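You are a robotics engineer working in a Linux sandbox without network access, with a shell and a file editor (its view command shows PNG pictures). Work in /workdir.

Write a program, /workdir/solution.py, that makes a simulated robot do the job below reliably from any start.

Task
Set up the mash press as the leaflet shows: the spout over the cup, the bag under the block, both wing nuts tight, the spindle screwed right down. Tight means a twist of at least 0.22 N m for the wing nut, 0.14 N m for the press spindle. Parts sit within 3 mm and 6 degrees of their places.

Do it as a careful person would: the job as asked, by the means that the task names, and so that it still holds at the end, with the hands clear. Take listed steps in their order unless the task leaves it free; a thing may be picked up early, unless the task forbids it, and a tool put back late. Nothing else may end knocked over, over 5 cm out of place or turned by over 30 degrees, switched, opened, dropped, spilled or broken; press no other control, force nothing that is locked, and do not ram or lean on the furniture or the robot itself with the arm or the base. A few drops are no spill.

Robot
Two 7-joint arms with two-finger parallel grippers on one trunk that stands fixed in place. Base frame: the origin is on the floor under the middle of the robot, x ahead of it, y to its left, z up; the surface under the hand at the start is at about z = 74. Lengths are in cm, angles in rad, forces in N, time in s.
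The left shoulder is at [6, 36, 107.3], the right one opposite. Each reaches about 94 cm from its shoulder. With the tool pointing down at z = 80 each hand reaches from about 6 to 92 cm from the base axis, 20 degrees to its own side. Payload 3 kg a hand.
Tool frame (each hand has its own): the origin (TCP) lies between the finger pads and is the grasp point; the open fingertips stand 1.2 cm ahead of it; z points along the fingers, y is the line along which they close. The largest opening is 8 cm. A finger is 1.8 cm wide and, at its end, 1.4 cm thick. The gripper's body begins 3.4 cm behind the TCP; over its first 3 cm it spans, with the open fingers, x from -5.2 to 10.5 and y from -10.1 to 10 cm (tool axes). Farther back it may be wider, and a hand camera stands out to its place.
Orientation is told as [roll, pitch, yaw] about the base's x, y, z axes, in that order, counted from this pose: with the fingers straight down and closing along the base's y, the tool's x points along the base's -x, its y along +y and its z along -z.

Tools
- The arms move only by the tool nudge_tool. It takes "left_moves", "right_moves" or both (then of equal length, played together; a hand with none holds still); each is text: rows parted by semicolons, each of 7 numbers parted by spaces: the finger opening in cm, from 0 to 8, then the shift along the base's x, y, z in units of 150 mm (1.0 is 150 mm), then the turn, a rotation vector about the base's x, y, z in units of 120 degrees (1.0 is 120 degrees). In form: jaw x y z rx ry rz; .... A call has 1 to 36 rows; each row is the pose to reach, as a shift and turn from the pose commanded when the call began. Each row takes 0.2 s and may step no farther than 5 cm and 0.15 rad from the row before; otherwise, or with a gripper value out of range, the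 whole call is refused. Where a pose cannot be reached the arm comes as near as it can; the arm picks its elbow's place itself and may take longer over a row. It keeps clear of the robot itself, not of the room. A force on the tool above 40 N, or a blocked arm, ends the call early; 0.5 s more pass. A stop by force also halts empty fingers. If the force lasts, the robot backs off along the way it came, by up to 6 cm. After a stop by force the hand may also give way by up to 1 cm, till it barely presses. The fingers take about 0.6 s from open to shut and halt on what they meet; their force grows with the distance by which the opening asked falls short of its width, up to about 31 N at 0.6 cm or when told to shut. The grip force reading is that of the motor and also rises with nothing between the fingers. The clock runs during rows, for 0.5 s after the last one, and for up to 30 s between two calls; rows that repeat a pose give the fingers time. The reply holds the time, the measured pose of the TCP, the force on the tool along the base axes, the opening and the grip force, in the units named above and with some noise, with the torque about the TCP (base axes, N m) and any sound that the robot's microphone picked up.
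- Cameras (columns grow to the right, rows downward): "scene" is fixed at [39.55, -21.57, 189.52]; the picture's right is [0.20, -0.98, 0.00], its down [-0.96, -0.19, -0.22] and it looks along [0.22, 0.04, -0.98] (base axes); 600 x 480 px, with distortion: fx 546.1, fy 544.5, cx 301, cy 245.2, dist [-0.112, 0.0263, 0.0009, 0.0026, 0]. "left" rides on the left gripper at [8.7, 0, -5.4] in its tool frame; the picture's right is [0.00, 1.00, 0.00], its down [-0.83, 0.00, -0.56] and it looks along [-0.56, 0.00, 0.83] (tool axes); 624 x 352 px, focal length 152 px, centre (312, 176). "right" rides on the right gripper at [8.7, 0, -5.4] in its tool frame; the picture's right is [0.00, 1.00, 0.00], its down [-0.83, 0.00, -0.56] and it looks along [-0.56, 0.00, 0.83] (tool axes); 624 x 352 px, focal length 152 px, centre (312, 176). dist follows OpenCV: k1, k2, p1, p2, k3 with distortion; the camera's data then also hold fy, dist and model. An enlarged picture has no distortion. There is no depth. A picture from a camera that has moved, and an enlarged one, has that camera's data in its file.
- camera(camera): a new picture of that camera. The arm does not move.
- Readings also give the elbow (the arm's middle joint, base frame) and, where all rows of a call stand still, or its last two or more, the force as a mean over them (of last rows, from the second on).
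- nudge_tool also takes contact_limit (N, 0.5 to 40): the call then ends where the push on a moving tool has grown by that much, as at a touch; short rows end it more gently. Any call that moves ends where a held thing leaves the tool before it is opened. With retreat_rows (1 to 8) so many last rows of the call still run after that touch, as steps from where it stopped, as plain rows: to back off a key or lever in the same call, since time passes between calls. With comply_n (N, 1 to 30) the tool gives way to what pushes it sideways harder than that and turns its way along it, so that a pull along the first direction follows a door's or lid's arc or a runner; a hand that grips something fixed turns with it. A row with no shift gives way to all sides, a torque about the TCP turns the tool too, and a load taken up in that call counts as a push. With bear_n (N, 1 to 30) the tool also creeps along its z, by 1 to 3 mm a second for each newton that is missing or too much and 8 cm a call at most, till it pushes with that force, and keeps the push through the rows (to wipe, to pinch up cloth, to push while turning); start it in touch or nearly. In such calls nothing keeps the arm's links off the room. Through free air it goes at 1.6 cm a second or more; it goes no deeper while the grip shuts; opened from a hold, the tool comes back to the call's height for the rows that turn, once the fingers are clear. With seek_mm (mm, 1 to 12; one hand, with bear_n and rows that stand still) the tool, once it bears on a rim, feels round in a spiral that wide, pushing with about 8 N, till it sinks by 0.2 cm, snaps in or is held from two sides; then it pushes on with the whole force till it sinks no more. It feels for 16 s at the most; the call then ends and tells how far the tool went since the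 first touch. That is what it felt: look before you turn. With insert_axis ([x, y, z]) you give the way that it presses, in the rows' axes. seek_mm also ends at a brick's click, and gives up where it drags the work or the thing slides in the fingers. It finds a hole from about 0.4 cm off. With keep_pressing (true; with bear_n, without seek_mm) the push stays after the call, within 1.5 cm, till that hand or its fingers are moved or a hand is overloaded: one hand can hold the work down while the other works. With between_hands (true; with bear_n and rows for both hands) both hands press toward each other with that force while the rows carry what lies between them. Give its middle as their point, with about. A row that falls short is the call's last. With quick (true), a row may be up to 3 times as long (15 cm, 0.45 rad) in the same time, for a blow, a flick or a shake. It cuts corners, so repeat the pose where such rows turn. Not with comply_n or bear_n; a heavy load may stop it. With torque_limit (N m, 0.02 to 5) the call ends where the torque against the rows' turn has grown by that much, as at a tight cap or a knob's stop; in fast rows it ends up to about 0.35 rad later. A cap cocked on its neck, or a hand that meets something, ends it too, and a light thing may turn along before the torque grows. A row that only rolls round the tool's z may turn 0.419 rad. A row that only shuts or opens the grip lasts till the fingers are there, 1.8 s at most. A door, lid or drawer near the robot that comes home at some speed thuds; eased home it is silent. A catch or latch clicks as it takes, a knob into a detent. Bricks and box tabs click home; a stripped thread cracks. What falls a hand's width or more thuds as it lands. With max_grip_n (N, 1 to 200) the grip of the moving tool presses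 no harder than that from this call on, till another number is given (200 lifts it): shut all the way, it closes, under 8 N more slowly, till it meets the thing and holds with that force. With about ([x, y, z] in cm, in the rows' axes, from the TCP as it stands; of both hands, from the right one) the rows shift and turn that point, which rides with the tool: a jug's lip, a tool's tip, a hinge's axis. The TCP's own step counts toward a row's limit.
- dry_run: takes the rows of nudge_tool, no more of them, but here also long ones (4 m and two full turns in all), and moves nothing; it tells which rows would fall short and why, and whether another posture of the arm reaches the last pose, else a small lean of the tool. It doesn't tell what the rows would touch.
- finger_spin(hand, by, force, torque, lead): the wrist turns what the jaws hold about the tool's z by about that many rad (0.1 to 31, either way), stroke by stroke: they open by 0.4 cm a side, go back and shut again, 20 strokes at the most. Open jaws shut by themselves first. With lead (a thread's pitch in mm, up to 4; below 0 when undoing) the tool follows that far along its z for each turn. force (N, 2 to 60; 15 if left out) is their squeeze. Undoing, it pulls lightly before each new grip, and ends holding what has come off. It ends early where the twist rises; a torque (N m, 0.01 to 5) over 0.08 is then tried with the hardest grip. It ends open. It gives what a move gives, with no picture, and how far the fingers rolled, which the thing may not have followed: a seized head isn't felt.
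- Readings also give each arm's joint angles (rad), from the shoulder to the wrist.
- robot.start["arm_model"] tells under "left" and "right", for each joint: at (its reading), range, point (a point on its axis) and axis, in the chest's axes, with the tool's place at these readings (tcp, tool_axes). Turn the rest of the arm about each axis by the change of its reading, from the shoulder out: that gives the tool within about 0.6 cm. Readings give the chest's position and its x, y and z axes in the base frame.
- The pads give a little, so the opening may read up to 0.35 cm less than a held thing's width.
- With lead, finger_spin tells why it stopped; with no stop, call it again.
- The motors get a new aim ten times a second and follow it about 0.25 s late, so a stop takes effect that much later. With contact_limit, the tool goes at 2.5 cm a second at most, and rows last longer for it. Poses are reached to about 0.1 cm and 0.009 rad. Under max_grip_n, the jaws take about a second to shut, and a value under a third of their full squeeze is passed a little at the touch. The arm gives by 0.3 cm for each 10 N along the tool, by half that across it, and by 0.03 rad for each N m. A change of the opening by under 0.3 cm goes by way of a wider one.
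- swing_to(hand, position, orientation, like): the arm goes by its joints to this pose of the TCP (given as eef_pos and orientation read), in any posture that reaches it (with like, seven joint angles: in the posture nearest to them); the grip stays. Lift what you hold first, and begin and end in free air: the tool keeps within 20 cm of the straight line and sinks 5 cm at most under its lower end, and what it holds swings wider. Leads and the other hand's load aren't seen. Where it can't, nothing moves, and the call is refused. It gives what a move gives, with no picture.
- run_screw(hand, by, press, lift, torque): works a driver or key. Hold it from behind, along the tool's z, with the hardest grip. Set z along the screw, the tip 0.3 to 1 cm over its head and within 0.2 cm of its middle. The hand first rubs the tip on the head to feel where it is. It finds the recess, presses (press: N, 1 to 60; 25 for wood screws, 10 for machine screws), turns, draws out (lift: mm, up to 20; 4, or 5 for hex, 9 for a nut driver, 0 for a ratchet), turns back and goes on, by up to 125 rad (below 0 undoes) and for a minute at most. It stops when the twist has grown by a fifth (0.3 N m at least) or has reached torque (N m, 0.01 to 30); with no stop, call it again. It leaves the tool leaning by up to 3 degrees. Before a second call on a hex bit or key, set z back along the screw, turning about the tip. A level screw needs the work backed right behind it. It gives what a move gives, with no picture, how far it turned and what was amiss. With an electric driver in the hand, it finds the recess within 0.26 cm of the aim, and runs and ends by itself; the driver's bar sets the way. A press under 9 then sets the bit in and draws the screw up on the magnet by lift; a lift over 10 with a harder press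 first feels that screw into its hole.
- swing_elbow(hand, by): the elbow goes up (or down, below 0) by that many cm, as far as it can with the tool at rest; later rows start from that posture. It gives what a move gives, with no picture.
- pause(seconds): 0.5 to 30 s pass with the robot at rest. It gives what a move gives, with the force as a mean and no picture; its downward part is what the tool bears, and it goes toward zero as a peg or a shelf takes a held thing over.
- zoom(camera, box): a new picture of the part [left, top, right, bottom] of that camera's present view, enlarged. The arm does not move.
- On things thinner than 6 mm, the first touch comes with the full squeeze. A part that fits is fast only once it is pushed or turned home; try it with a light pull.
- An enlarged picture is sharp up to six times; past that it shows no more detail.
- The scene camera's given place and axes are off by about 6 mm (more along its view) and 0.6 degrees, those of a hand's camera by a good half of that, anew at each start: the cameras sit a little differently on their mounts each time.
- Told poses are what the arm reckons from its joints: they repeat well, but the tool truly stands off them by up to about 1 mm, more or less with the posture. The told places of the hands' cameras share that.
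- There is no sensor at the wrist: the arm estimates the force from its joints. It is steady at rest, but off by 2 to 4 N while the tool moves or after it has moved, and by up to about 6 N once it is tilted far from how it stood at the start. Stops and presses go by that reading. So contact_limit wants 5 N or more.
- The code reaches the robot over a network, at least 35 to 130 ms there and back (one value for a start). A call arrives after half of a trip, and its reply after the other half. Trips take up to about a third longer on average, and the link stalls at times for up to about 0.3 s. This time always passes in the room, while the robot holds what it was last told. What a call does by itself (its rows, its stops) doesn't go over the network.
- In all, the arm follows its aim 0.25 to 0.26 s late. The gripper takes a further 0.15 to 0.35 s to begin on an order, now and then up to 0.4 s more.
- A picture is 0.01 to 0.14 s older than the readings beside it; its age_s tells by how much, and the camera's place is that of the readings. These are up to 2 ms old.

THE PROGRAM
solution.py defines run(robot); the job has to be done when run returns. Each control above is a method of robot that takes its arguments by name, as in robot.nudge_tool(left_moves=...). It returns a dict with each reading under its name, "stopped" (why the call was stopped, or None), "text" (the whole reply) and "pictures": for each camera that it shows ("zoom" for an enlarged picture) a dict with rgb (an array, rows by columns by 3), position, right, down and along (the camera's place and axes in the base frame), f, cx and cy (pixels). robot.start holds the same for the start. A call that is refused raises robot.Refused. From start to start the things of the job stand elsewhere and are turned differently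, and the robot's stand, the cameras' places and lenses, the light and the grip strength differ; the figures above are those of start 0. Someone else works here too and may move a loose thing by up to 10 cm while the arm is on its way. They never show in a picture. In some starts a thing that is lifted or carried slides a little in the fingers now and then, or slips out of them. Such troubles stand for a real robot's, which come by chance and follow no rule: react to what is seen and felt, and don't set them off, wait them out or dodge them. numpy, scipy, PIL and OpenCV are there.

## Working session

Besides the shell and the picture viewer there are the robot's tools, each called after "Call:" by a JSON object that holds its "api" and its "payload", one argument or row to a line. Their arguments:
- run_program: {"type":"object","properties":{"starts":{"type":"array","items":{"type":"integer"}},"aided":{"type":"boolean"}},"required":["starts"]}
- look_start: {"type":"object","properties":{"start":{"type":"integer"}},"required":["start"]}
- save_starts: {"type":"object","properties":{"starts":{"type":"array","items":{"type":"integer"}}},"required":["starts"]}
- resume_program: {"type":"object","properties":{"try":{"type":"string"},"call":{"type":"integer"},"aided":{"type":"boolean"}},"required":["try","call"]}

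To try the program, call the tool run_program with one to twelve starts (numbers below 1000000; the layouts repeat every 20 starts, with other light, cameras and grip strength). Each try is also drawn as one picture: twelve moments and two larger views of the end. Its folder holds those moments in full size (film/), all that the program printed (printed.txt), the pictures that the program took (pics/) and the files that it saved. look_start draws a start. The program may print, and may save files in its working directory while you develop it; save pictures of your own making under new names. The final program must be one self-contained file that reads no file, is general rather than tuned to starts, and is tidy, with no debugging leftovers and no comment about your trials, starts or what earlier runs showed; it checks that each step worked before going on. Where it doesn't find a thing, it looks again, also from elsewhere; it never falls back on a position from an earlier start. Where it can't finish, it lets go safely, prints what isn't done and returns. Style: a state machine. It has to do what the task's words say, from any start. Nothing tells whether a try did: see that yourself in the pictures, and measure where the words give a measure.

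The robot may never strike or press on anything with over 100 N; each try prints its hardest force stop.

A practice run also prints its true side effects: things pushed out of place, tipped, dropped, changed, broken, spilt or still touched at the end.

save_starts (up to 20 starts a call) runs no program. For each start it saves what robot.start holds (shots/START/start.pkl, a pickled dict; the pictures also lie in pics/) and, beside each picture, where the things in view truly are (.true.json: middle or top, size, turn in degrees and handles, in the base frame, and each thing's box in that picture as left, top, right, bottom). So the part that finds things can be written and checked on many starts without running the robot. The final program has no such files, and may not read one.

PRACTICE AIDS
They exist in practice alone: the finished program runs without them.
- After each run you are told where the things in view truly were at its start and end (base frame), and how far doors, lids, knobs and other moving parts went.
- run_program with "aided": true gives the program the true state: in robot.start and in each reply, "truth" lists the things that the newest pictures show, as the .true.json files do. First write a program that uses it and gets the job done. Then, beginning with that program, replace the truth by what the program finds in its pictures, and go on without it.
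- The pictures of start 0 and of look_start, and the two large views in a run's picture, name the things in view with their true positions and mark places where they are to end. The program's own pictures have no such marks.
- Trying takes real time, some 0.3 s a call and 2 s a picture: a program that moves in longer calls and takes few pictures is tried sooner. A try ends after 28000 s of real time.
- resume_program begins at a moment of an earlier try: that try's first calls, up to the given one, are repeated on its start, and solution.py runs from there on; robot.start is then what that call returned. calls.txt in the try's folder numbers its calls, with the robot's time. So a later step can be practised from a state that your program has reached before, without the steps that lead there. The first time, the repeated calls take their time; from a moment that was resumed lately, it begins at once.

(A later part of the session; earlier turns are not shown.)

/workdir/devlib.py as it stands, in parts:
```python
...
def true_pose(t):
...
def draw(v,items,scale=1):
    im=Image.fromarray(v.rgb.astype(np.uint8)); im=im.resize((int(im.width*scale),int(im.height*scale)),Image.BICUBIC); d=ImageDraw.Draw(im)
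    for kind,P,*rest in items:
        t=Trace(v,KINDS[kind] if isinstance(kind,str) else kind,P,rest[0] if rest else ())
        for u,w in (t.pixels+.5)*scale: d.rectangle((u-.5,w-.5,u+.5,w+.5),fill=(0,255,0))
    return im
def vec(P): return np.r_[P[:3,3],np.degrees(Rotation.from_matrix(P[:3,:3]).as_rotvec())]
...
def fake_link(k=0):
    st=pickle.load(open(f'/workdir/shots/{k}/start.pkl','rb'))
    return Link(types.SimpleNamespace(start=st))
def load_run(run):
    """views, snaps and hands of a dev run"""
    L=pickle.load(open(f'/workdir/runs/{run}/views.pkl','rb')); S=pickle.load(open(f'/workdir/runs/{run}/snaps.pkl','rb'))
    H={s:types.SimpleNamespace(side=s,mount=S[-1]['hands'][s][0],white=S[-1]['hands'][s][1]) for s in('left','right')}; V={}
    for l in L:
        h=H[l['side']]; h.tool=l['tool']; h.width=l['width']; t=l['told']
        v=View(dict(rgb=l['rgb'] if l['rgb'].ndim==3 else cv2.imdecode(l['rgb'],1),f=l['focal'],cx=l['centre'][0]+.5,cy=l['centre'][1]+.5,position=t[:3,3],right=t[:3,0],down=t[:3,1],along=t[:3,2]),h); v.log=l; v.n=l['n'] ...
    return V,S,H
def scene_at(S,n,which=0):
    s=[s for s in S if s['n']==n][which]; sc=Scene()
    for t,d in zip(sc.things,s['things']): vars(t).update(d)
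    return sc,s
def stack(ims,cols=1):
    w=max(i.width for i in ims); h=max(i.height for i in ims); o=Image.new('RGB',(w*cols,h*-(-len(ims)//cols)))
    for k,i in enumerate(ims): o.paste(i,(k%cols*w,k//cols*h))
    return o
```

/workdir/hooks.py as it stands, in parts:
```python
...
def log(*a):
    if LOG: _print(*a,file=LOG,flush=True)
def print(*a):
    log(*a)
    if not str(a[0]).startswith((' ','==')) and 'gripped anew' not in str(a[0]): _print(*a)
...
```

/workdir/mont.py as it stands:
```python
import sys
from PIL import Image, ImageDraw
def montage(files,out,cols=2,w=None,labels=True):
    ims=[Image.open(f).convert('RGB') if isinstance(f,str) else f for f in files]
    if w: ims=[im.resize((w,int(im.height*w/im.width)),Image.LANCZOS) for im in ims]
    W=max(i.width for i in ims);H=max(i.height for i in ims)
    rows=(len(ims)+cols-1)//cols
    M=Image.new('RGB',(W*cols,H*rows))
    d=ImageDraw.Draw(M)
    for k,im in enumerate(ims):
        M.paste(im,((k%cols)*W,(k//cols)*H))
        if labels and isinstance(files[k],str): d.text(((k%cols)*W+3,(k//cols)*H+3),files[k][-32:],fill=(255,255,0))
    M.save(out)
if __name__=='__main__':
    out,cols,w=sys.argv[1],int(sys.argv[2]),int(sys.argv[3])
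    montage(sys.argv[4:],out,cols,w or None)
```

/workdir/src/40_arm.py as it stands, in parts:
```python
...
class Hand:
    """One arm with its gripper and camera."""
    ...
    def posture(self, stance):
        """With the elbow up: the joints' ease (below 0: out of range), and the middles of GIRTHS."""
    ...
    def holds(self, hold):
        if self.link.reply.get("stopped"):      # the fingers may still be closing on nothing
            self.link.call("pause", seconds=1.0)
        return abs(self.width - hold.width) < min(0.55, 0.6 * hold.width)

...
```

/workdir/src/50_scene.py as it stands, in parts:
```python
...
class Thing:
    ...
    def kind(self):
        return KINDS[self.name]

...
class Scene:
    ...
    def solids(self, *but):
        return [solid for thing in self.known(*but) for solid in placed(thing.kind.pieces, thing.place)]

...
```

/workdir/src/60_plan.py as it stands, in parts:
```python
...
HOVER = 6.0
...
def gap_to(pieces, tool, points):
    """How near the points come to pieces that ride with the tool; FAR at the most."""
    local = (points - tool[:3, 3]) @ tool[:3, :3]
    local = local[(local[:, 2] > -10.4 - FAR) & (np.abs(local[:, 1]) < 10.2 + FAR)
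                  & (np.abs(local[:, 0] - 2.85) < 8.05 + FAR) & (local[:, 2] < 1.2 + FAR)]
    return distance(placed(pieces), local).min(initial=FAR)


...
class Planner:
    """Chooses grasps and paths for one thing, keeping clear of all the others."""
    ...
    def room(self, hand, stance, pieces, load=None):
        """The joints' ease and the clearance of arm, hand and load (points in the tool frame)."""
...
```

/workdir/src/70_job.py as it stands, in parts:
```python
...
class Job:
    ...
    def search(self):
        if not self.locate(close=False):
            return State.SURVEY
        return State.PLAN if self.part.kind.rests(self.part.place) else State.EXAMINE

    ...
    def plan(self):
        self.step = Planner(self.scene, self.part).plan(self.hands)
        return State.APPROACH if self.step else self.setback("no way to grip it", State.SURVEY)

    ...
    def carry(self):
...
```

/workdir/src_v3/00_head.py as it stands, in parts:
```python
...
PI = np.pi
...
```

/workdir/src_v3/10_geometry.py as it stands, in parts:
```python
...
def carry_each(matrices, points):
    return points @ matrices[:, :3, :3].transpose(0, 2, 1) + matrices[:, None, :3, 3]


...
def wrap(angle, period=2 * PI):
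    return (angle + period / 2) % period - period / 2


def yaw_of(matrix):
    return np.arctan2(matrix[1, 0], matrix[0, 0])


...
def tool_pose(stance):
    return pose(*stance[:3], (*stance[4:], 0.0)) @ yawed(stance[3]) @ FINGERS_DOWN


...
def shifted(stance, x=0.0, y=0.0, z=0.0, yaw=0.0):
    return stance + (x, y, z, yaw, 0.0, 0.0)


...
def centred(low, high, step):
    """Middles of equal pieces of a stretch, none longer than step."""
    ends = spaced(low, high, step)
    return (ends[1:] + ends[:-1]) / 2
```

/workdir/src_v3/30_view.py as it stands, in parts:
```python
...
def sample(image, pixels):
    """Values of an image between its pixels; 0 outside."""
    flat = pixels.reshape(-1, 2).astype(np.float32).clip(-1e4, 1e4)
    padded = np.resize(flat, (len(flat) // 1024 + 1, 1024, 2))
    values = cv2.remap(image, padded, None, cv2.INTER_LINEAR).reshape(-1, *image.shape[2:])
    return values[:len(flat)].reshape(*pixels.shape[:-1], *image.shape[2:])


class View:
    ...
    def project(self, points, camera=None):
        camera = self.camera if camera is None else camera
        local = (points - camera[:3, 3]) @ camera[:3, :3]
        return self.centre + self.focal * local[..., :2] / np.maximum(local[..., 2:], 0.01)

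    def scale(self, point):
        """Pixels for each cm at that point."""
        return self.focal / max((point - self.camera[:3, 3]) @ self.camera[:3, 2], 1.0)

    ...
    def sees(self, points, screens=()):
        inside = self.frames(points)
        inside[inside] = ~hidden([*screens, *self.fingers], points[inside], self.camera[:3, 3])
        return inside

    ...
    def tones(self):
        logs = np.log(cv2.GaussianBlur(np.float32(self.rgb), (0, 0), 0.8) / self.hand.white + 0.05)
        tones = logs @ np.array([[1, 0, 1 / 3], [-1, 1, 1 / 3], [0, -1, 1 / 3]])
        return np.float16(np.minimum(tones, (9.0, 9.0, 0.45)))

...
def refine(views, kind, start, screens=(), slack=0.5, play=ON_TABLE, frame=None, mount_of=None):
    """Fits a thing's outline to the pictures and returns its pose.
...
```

```bash
cd /workdir && grep -E "^   (plan|place)" runs/046_start54/log.txt | tail -24 | cut -c1-140 | head -14; cat > t_a.py <<'E'
from devlib import *
V,S,H=load_run('046_start54'); link=fake_link(); R=Hand(link,'right')
for s in S:
    if s['state']=='PLAN' and s['part']==1 and s['step'] and s['n']>90:
        sc,_=scene_at([s],s['n']); t=sc.parts[1]; P=Planner(sc,t); g=s['step']['grasp']; hold=t.kind.holds[s['step']['hold']]
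        print(s['n'],vec(t.place),g,P.room(R,g,hold.gripper),gap_to(hold.gripper,tool_pose(g),carry(t.place,t.kind.cloud)),R.posture(shifted(g,z=HOVER))[0])
E
python3 t_a.py | head -5
```

```text
   plan right hold 7 cost 0.5 grasp [61.81  9.75 75.8   2.2  -0.    0.  ] release [72.   -7.1  80.3   1.22 -0.    0.  ] seats True tipped 0.
   place [67.74 12.48 75.  ] tilt 0.0 | true [67.8, 12.5, 75.0] yaw 78.0 tilt 0 err [-0.06 -0.02  0.  ] cpu 0.3
   plan right hold 4 cost 0.8 grasp [65.88  7.52 75.8  -0.04 -0.    0.  ] release [54.49 13.25 75.8   3.1  -0.    0.  ] seats False tipped 0
   place [65.25 14.35 75.  ] tilt 0.0 | true [67.8, 12.5, 75.0] yaw 78.0 tilt 0 err [-2.55  1.85  0.  ] cpu 0.3
   plan right hold 8 cost 0.6 grasp [62.01 16.27 75.8   0.88 -0.    0.  ] release [ 72.   -10.74  80.3    1.92  -0.     0.  ] seats True tip
   place [67.75 12.55 75.  ] tilt 0.0 | true [67.8, 12.5, 75.0] yaw 78.0 tilt 0 err [-0.05  0.05  0.  ] cpu 0.3
   plan right hold 4 cost 0.8 grasp [65.89  7.59 75.8  -0.04 -0.    0.  ] release [54.48 13.25 75.8   3.11 -0.    0.  ] seats False tipped 0
   place [65.15 11.5  75.  ] tilt 0.0 | true [67.8, 12.5, 75.0] yaw 78.0 tilt 0 err [-2.65 -1.    0.  ] cpu 0.3
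   plan right hold 7 cost 0.5 grasp [61.77  9.83 75.8   2.18 -0.    0.  ] release [72.   -7.1  80.3   1.22 -0.    0.  ] seats True tipped 0.
   place [67.77 12.5  75.  ] tilt 0.0 | true [67.8, 12.5, 75.0] yaw 78.0 tilt 0 err [-0.03  0.    0.  ] cpu 0.3
   plan right hold 4 cost 0.8 grasp [65.9   7.54 75.8  -0.04 -0.    0.  ] release [54.49 13.25 75.8   3.1  -0.    0.  ] seats False tipped 0
   place [65.18 11.46 75.  ] tilt 0.0 | true [67.8, 12.5, 75.0] yaw 78.0 tilt 0 err [-2.62 -1.04  0.  ] cpu 0.3
   plan right hold 7 cost 0.5 grasp [61.82  9.76 75.8   2.19 -0.    0.  ] release [72.   -7.1  80.3   1.22 -0.    0.  ] seats True tipped 0.
   place [67.75 12.5  75.  ] tilt 0.0 | true [67.8, 12.5, 75.0] yaw 78.0 tilt 0 err [-0.05  0.    0.  ] cpu 0.3
92 [ 66.08  12.83  74.     0.     0.   167.83] [70.58 10.   75.8   4.15 -0.    0.  ] (-1.0, -1.0) 0.28008320779512763 0.0029847155486066868
97 [ 66.11  12.89  74.     0.     0.   -59.51] [70.16 16.34 75.8   2.28 -0.    0.  ] (-1.0, -1.0) 0.2807328257645293 -0.3667819479472385
101 [ 66.09  12.91  74.     0.     0.   167.92] [71.36 13.64 75.8  -1.43 -0.    0.  ] (-1.0, -1.0) 0.2800832077951334 -0.24561653913788936
105 [66.12 12.89 74.    0.    0.   55.14] [61.29 15.13 75.8  -2.   -0.    0.  ] (-1.0, -1.0) 0.28073282576451863 -0.7860802284672648
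110 [ 66.11  12.86  74.     0.     0.   167.83] [70.61 10.03 75.8   4.15 -0.    0.  ] (-1.0, -1.0) 0.28008320779512985 0.0029914405622584184
```

```bash
cd /workdir && cat > t_acc.py <<'E'
from devlib import *
def scores(views,kind,place,screens):
    accent=kind.accent; points,total,cnt=carry_each(place@accent.alike,accent.points),0.0,0
    for view in views:
        tone,width=np.float32(view.tones()[...,accent.tone]),accent.width*view.scale(place[:3,3])
        ridges=cv2.GaussianBlur(tone,(0,0),width)-cv2.GaussianBlur(tone,(0,0),3*width); s=view.sees(points,screens)
        total+=np.tanh(sample(ridges,view.project(points))/0.08)*s; cnt+=s
    return total.mean(1)/len(views),cnt.mean(1)/len(views)
ims=[]; Y=centred(-PI,PI,0.015)
for d in sorted(glob.glob('runs/04[56]*')):
    V,S,H=load_run(d.split('/')[1]); k=0
    for a,b in zip(S,S[1:]):
        if a['part']==1 and a['state']=='APPROACH' and k<4 and b['n'] in V:
            k+=1; sc,s=scene_at([a],a['n']); p=sc.parts[1]; v=V[b['n']]; t=[t for t in v.log['truth'] if t['name']=='drip pan']
            if not t: continue
            T=true_pose(t[0])[1]; o=sc.solids(p); q=refine([v],p.kind,p.place,o,0.8); sco,cnt=scores([v],p.kind,q,o); i=sco.argmax()
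            e=wrap(yaw_of(T)-yaw_of(q)); near=np.abs(wrap(Y-e))<.1
            print(d[-7:],'hold',a['step']['hold'],'true off %.2f best off %.2f score %.2f | at truth %.2f seen %.2f'%(e,Y[i],sco[i],sco[near].max(),cnt[near].mean()),'2nd %.2f'%sco[np.abs(wrap(Y-e))>.3].max())
            if '54' in d and k<3: ims.append(draw(v,[('pan',T)]))
stack(ims,2).save('tmp/a.png')
E
python3 t_acc.py
```

```text
start31 hold 7 true off -0.01 best off -0.01 score 1.00 | at truth 1.00 seen 1.00 2nd 0.93
start32 hold 7 true off -0.01 best off -0.01 score 1.00 | at truth 1.00 seen 1.00 2nd 0.94
start32 hold 7 true off -0.01 best off 0.01 score 1.00 | at truth 1.00 seen 1.00 2nd 0.38
start35 hold 7 true off -0.01 best off -0.01 score 1.00 | at truth 1.00 seen 1.00 2nd 0.91
start36 hold 7 true off 0.00 best off -0.03 score 1.00 | at truth 1.00 seen 1.00 2nd 0.96
start37 hold 8 true off 0.01 best off -0.01 score 1.00 | at truth 1.00 seen 1.00 2nd 0.51
start39 hold 7 true off 0.00 best off 0.01 score 1.00 | at truth 1.00 seen 1.00 2nd 0.58
start42 hold 8 true off 0.00 best off -0.01 score 1.00 | at truth 1.00 seen 1.00 2nd 0.40
start45 hold 8 true off -0.00 best off 0.00 score 0.98 | at truth 0.98 seen 1.00 2nd 0.47
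start40 hold 7 true off -0.00 best off 0.01 score 1.00 | at truth 1.00 seen 1.00 2nd 0.69
start41 hold 8 true off 0.00 best off -0.01 score 1.00 | at truth 1.00 seen 1.00 2nd 0.51
start44 hold 7 true off -0.00 best off 0.00 score 1.00 | at truth 1.00 seen 1.00 2nd 0.31
start46 hold 7 true off -0.01 best off -0.01 score 1.00 | at truth 1.00 seen 1.00 2nd 0.53
start46 hold 7 true off -0.01 best off -0.01 score 1.00 | at truth 1.00 seen 1.00 2nd 0.55
start47 hold 7 true off -0.01 best off -0.03 score 1.00 | at truth 1.00 seen 1.00 2nd 0.89
start49 hold 7 true off 0.00 best off 0.00 score 1.00 | at truth 1.00 seen 1.00 2nd 0.55
start53 hold 7 true off -0.01 best off -0.01 score 1.00 | at truth 1.00 seen 1.00 2nd 0.95
start53 hold 7 true off -0.01 best off -0.01 score 1.00 | at truth 1.00 seen 1.00 2nd 0.95
start54 hold 4 true off 0.00 best off -1.93 score 0.56 | at truth 0.33 seen 0.36 2nd 0.56
start54 hold 7 true off 1.97 best off 1.96 score 1.00 | at truth 1.00 seen 1.00 2nd 0.96
start54 hold 4 true off 0.00 best off 2.34 score 0.53 | at truth 0.39 seen 0.34 2nd 0.53
start54 hold 8 true off -2.31 best off -2.31 score 0.72 | at truth 0.72 seen 1.00 2nd 0.67
```

View /workdir/tmp/a.png

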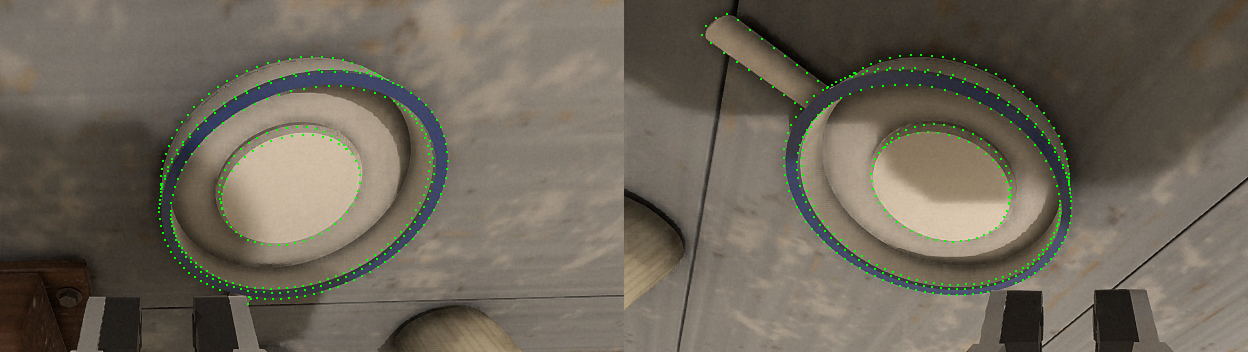

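```bash
cd /workdir && python3 - <<'E'
import re,glob
for d in sorted(glob.glob('runs/03[78]*')+glob.glob('runs/04[356]*')):
    try: L=open(d+'/log.txt').read().split('\n')
    except: continue
    dev=False
    for i,l in enumerate(L):
        if l.startswith('=='): st=l.split()[1:3]; t0=float(l.split('t=')[1]) if 't=' in l else 0; dev=False
        if l.startswith('DEV'): dev=True
        if l.startswith('   plan'): plan=l.split()[1:4]
        if 'slipped' in l and not dev:
            prev=[x for x in L[max(0,i-6):i] if 'p=[' in x and ('left the tool' in x or 'slid out' in x)] or [x for x in L[max(0,i-6):i] if 'p=[' in x][-2:-1]
            p=prev[0]; m=re.search(r't=(\d+) \w n(\d+) p=(\[.*?\])',p); r=re.search(r'in row (\d+)',p)
            nxt=[x for x in L[i:i+60] if x.startswith(('   place','   seen'))][:1]
            print(d[5:],st,plan[2],'dt',int(m[1])-t0,'row',r and r[1],'/',m[2],m[3],re.sub(r'.*\| true','->',nxt[0]).split('err')[0] if nxt else '')
E
```

```text
037_start12 ['CARRY', 'pan'] 9 dt 4.0 row 14 / 22 [67.49, -4.46, 99.97] -> [62.2, 5.0, 75.0] yaw -166.0 tilt 180 
037_start17 ['CARRY', 'bag'] 10 dt 2.0 row 7 / 14 [73.21, 0.06, 97.75] -> [73.9, 0.9, 76.6] yaw -69.0 tilt 0 
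037_start18 ['CARRY', 'pan'] 3 dt 5.0 row 20 / 30 [67.97, -2.47, 100.12] -> [78.9, 16.3, 75.0] yaw 107.0 tilt 0 
037_start18 ['CARRY', 'pan'] 2 dt 2.0 row 3 / 36 [53.85, 11.78, 80.61] -> [55.2, 12.1, 75.0] yaw 109.0 tilt 0 
037_start18 ['CARRY', 'spindle'] 0 dt 2.0 row 7 / 23 [57.57, -39.75, 90.49] -> [52.5, -41.2, 75.5] yaw 38.0 tilt 80 
037_start19 ['CARRY', 'block'] 6 dt 3.0 row 8 / 16 [76.13, -38.58, 99.31] -> [76.2, -38.6, 75.8] yaw -43.0 tilt 0 
037_start19 ['CARRY', 'nut'] 3 dt 5.0 row 13 / 15 [55.2, -46.24, 84.05] -> [61.0, -48.6, 75.2] yaw -158.0 tilt 0 
037_start9 ['CARRY', 'pan'] 9 dt 4.0 row 18 / 21 [67.06, -19.07, 96.44] -> [82.0, -6.1, 78.0] yaw -30.0 tilt 128 
038_start12 ['CARRY', 'pan'] 8 dt 4.0 row 14 / 25 [53.49, -10.97, 82.24] -> [51.4, -1.3, 75.0] yaw -57.0 tilt 0 
038_start12 ['CARRY', 'bag'] 11 dt 0.0 row 17 / 23 [63.02, -8.59, 87.53] -> [59.2, -4.3, 76.8] yaw -89.0 tilt 93 
038_start17 ['CARRY', 'bag'] 9 dt 5.0 row 17 / 25 [58.2, -9.71, 92.09] -> [61.8, -3.3, 76.6] yaw -67.0 tilt 0 
038_start17 ['CARRY', 'nut'] 0 dt 3.0 row 8 / 17 [64.94, -38.9, 82.57] -> [60.3, -41.4, 75.2] yaw -131.0 tilt 0 
038_start17 ['CARRY', 'nut'] 0 dt 4.0 row 16 / 36 [47.78, -32.29, 78.88] -> [67.1, -26.8, 93.2] yaw 171.0 tilt 0 
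038_start18 ['CARRY', 'bag'] 5 dt 5.0 row 15 / 26 [69.39, 13.64, 81.73] -> [75.8, 15.3, 76.6] yaw -115.0 tilt 0 
038_start18 ['CARRY', 'nut'] 0 dt 7.0 row 29 / 32 [66.21, -6.34, 94.98] -> [58.9, -6.4, 75.2] yaw -110.0 tilt 0 
038_start19 ['CARRY', 'pan'] 11 dt 6.0 row None / 24 [53.51, -5.3, 82.36] -> [54.2, 1.6, 75.0] yaw 179.0 tilt 0 
038_start19 ['CARRY', 'beam'] 0 dt 5.0 row 25 / 30 [64.82, -19.02, 90.45] -> [56.4, -18.9, 75.4] yaw -90.0 tilt 0 
043_start20 ['CARRY', 'nut'] 0 dt 2.0 row 7 / 30 [61.91, -45.57, 81.98] -> [63.5, -45.7, 75.2] yaw 77.0 tilt 0 
043_start20 ['CARRY', 'nut'] 0 dt 6.0 row 24 / 36 [68.61, -39.7, 81.11] -> [68.2, -34.3, 74.9] yaw 31.0 tilt 90 
043_start23 ['CARRY', 'block'] 1 dt 2.0 row 7 / 27 [73.2, -34.6, 79.89] -> [80.7, -32.7, 75.8] yaw -65.0 tilt 0 
045_start32 ['SEAT', 'pan'] 7 dt 8.0 row 5 / 5 [67.15, -12.29, 83.47] -> [70.4, -14.2, 79.5] yaw -85.0 tilt 0 
045_start32 ['CARRY', 'bag'] 11 dt 2.0 row 7 / 22 [55.16, 4.6, 81.49] -> [54.0, 12.2, 76.6] yaw -161.0 tilt 0 
045_start32 ['CARRY', 'beam'] 0 dt 3.0 row 9 / 24 [49.26, -19.12, 78.58] -> [44.3, -24.4, 75.4] yaw 63.0 tilt 0 
045_start32 ['CARRY', 'nut'] 0 dt 3.0 row 11 / 14 [71.22, -26.59, 95.95] -> [69.9, -33.9, 75.2] yaw 173.0 tilt 0 
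045_start32 ['CARRY', 'spindle'] 0 dt 4.0 row 10 / 30 [51.26, -32.21, 82.75] -> [52.4, -36.2, 75.5] yaw 41.0 tilt 80 
045_start42 ['CARRY', 'nut'] 0 dt 2.0 row 7 / 17 [65.33, -38.07, 80.03] -> [61.7, -39.0, 75.2] yaw -109.0 tilt 0 
046_start44 ['CARRY', 'bag'] 22 dt 5.0 row 18 / 26 [55.07, 1.22, 80.44] -> [56.4, 1.8, 76.8] yaw -156.0 tilt 93 
046_start46 ['CARRY', 'block'] 12 dt 3.0 row 8 / 18 [53.97, -12.82, 80.08] -> [59.5, -19.7, 75.8] yaw 141.0 tilt 180 
046_start46 ['CARRY', 'nut'] 0 dt 3.0 row 11 / 33 [53.98, -24.24, 78.63] -> [60.6, -28.6, 75.2] yaw -118.0 tilt 0 
046_start49 ['CARRY', 'beam'] 0 dt 5.0 row 22 / 29 [52.64, -19.06, 86.16] -> [48.2, -15.9, 75.4] yaw -84.0 tilt 0 
046_start53 ['CARRY', 'pan'] 7 dt 4.0 row 7 / 26 [51.28, 2.87, 78.85] -> [54.9, 11.7, 75.0] yaw 42.0 tilt 0 
```

View /workdir/runs/046_start49/film.png

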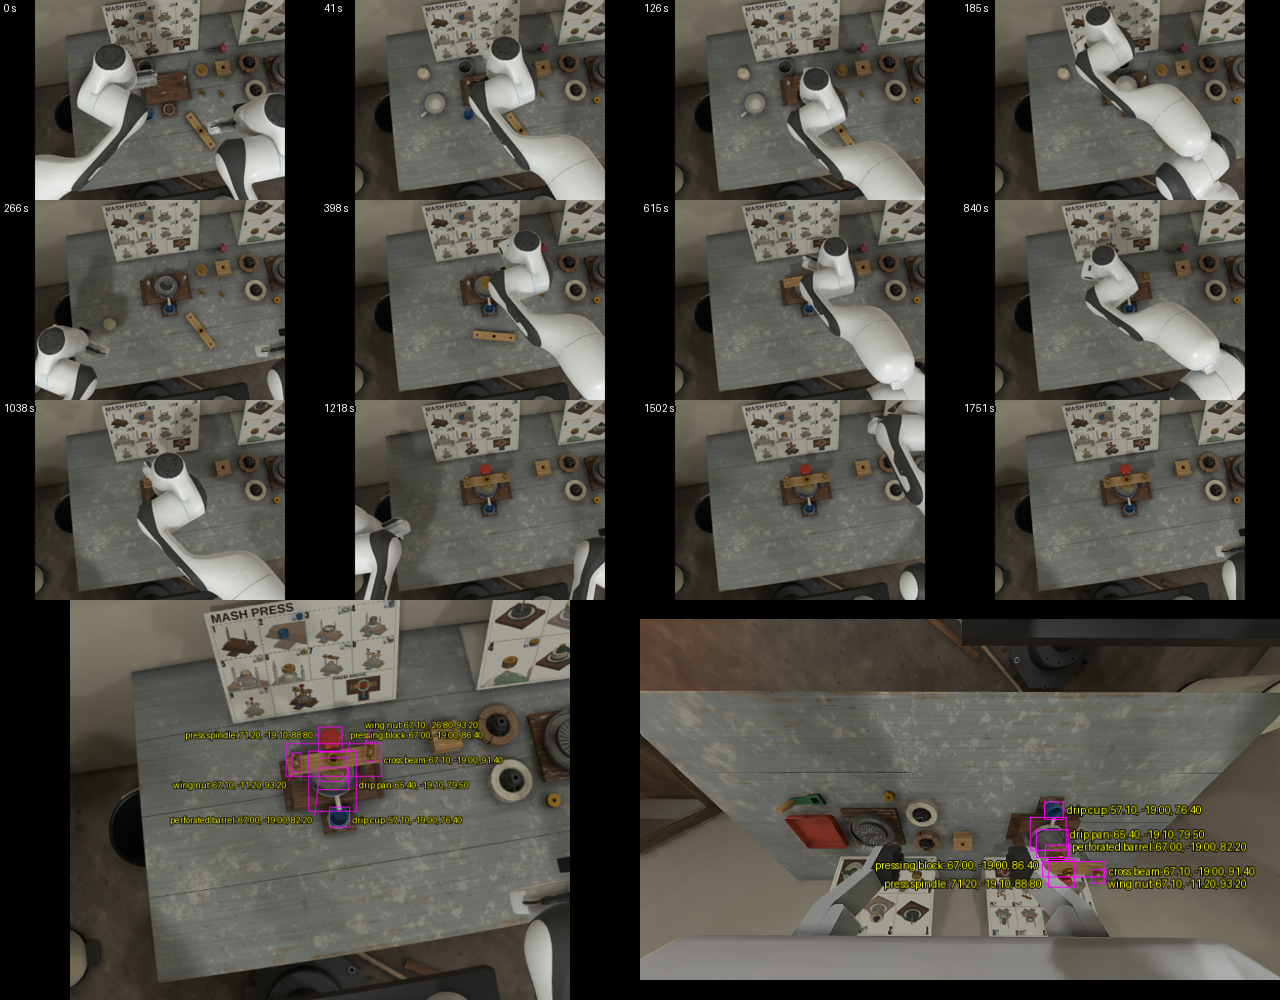

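```bash
cd /workdir && awk '/DEV drop spindle/{p=1} p' runs/046_start49/log.txt | grep -v -E '^   #|found|^   press' | sed -E 's/  +/ /g' | cut -c1-150 | awk '{k=$1; c[k]=(k==last)?c[k]+1:1; last=k; if(c[k]<3) print}' | head -36; echo ------; awk '/DEV drop barrel/{p=1} p' runs/046_start53/log.txt | grep -v -E '^   #|found|^   press' | sed -E 's/  +/ /g' | cut -c1-150 | awk '{k=$1; c[k]=(k==last)?c[k]+1:1; last=k; if(c[k]<4) print}' | head -30; cat t_hunt.py
```

```text
DEV drop spindle at row 33/36 [ 71.07 -19.12 94.69]
spindle: it slipped from the fingers
== SEARCH spindle @523 t=972
== SURVEY spindle @533 t=990
 belief 0.16 edge 0.24 colour 0.14 spill 0.13 views [559, 562]
 seen [ 67.38 -19.31 93.06] tilt 3.0 | true [71.2, -19.1, 88.8] yaw 123.0 tilt 2 err [-3.82 -0.21 4.26] off seat [ 0.21 -0.45 -0.14 -2.81 1.09 -0.22]
spindle: it is not in its seat
== SURVEY spindle @562 t=1051
== CHOOSE spindle @586 t=1096
 belief 0.16 edge 0.24 colour 0.14 spill 0.13 views [592, 596]
 seen [ 67.43 -19.15 93.1 ] tilt 1.4 | true [71.2, -19.1, 88.8] yaw 123.0 tilt 2 err [-3.77 -0.05 4.3 ] off seat [ 0.37 -0.16 -0.1 -1.34 -0.15 0.01]
spindle: it is not in its seat
== SURVEY spindle @596 t=1129
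 hunt 0.55 [ 72.74 -18.95 89.05] tilt 22.8 | true [71.2, -19.1, 88.8] yaw 123.0 tilt 2 err [1.54 0.15 0.25]
== CHOOSE spindle @620 t=1174
== EXAMINE spindle @620 t=1174
 hunt 0.47 [ 71.22 -19.27 88.6 ] tilt 3.9 | true [71.2, -19.1, 88.8] yaw 123.0 tilt 2 err [ 0.02 -0.17 -0.2 ]
 hunt 0.55 [ 71.16 -19.28 88.63] tilt 1.3 | true [71.2, -19.1, 88.8] yaw 123.0 tilt 2 err [-0.04 -0.18 -0.17]
 place [ 71.16 -19.28 88.63] tilt 1.3 | true [71.2, -19.1, 88.8] yaw 123.0 tilt 2 err [-0.04 -0.18 -0.17] cpu 4.5
== PLAN spindle @629 t=1201
spindle: no way to grip it
== SURVEY spindle @629 t=1201
== CHOOSE spindle @653 t=1256
 belief 0.23 edge 0.25 colour 0.27 spill 0.12 views [658, 661]
 seen [ 67.63 -19.31 92.86] tilt 4.5 | true [71.2, -19.1, 88.8] yaw 123.0 tilt 2 err [-3.57 -0.21 4.06] off seat [ 0.71 -0.56 -0.32 -4.16 -1.76 -0.66]
spindle: it is not in its seat
== SURVEY spindle @661 t=1278
== CHOOSE spindle @685 t=1324
 belief 0.17 edge 0.27 colour 0.14 spill 0.12 views [688, 691]
 seen [ 67.23 -19.12 93.11] tilt 2.5 | true [71.2, -19.1, 88.8] yaw 123.0 tilt 2 err [-3.97 -0.02 4.31] off seat [-0.03 -0.12 -0.08 -1.19 2.15 0.13]
spindle: it is not in its seat
== SURVEY spindle @691 t=1343
== CHOOSE spindle @717 t=1395
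 belief 0.16 edge 0.24 colour 0.14 spill 0.12 views [719, 722]
 seen [ 67.26 -18.88 93.21] tilt 2.4 | true [71.2, -19.1, 88.8] yaw 123.0 tilt 2 err [-3.94 0.22 4.41] off seat [0.03 0.36 0.01 1.62 1.81 0.28]
spindle: it is not in its seat
------
DEV drop barrel at row 13/18 [ 65.72 -10.32 82.56]
barrel: it slipped from the fingers
== SEARCH barrel @173 t=353
 hunt 0.49 [48.24 -3.87 77.32] tilt 84.2 | true [46.7, -2.7, 77.5] yaw -178.0 tilt 90 err [ 1.54 -1.17 -0.18]
 hunt 0.49 [48.48 -3.43 77.04] tilt 89.8 | true [46.7, -2.7, 77.5] yaw -178.0 tilt 90 err [ 1.78 -0.73 -0.46]
 hunt 0.49 [48.6 -3.59 77.13] tilt 88.8 | true [46.7, -2.7, 77.5] yaw -178.0 tilt 90 err [ 1.9 -0.89 -0.37]
 place [48.67 -4.46 76.76] tilt 97.2 | true [46.7, -2.7, 77.5] yaw -178.0 tilt 90 err [ 1.97 -1.76 -0.74] cpu 9.3
== EXAMINE barrel @182 t=369
barrel: cannot make it out
== SURVEY barrel @190 t=391
== CHOOSE barrel @214 t=443
== INSPECT barrel @214 t=443
 belief 0.41 edge 0.27 colour 0.65 spill 0.01 views [216, 219]
 seen [ 71.68 -13.71 81.25] tilt 0.7 | true [46.7, -2.7, 77.5] yaw -178.0 tilt 90 err [ 24.98 -11.01 3.75] off seat [-0.38 0.22 -0.95 0.09 0.72 0.01]
barrel: it sits askew
== PLAN barrel @219 t=472
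 plan right hold 9 cost 0.0 grasp [ 71.71 -13.71 83.6 0.79 0.01 0.01] release [ 72.02 -13.92 84.55 0.79 0.01 -0.01] seats True tipped 0.01>0.00 cpu 0.
== APPROACH barrel @219 t=472
 belief 0.50 edge 0.43 colour 0.59 spill 0.01 views [221]
 place [ 70.47 -14.57 81.25] tilt 0.7 | true [46.7, -2.7, 77.5] yaw -178.0 tilt 90 err [ 23.77 -11.87 3.75] cpu 0.2
== GRIP barrel @221 t=475
barrel: could not grip it
== SEARCH barrel @223 t=478
 search 0.49 [ 66.34 -51.32 77.25] tilt 0.0 | true [46.7, -2.7, 77.5] yaw -178.0 tilt 90 err [ 19.64 -48.62 -0.25]
 hunt 0.51 [48.51 -2.57 76.5 ] tilt 88.9 | true [46.7, -2.7, 77.5] yaw -178.0 tilt 90 err [ 1.81 0.13 -1. ]
 hunt 0.52 [48.7 -2.89 76.45] tilt 93.0 | true [46.7, -2.7, 77.5] yaw -178.0 tilt 90 err [ 2. -0.19 -1.05]
 hunt 0.54 [49. -2.92 77.12] tilt 90.5 | true [46.7, -2.7, 77.5] yaw -178.0 tilt 90 err [ 2.3 -0.22 -0.38]
== SURVEY barrel @232 t=494
 search 0.51 [ 75.81 -79.08 77.25] tilt 0.0 | true [46.7, -2.7, 77.5] yaw -178.0 tilt 90 err [ 29.11 -76.38 -0.25]
 search 0.51 [ 75.81 -79.08 77.25] tilt 0.0 | true [46.7, -2.7, 77.5] yaw -178.0 tilt 90 err [ 29.11 -76.38 -0.25]
from devlib import *
import sys
cases=[('037_start12',1,(56,62),55),('037_start12',1,(56,86),55),('037_start9',1,(62,70),61),('037_start9',1,(62,92),61),('038_start12',3,(144,150),142),('038_start12',3,(144,172),142),('038_start12',3,(246,256),246),('038_start17',7,(277,284),275),('038_start17',7,(277,306),275),('038_start19',5,(172,177),170)]
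if len(sys.argv)>1: cases=[cases[int(a)] for a in sys.argv[1:]]
NAMES={'cup':'drip cup','pan':'drip pan','barrel':'perforated barrel','bag':'cassava mash bag','block':'pressing block','beam':'cross beam','nut':'wing nut','spindle':'press spindle'}
ims=[]
for run,k,(a,b),n in cases:
    V,S,H=load_run(run); sc,s=scene_at(S,n); part=sc.parts[k]; views=[V[m] for m in V if a<=m<=b]; scr=sc.solids(part)
    t=time.time(); R=sorted(hunt(views,part.kind,scr),key=lambda r:-r[0])
    print(run,part.name,len(views),f'{time.time()-t:.0f}s',[(t['centre'],t['yaw'],t['tilt']) for v in views[-1:] for t in v.log['truth'] or [] if t['name']==NAMES[part.name]], 'rest',[round(m,2) for m,p in search(views,part.kind,scr)])
    for m,p in R[:3]: print('   ',round(m,2),carry(p,part.kind.skin).mean(0),round(np.degrees(tilt_of(p))))
    if R:
        p=R[0][1]; c=carry(p,part.kind.skin).mean(0)
        ims+=[crop(v,[(part.kind,p,scr)],c,part.kind.size*.8+1,300) for v in nearest_views(views,c,(),2)]
stack(ims,4).save('tmp/v.png')
```

```bash
cd /workdir && cat dev.json && wc -l src/*.py
```

```text
{"drop":{"cup":0.25,"pan":0.3,"barrel":0.3,"bag":0.3,"block":0.3,"beam":0.35,"nut":0.3,"spindle":0.35}}
   22 src/00_head.py
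  101 src/10_geometry.py
  173 src/20_shapes.py
  210 src/25_things.py
  414 src/30_view.py
  167 src/40_arm.py
  105 src/50_scene.py
  258 src/60_plan.py
  358 src/70_job.py
 1808 total
```

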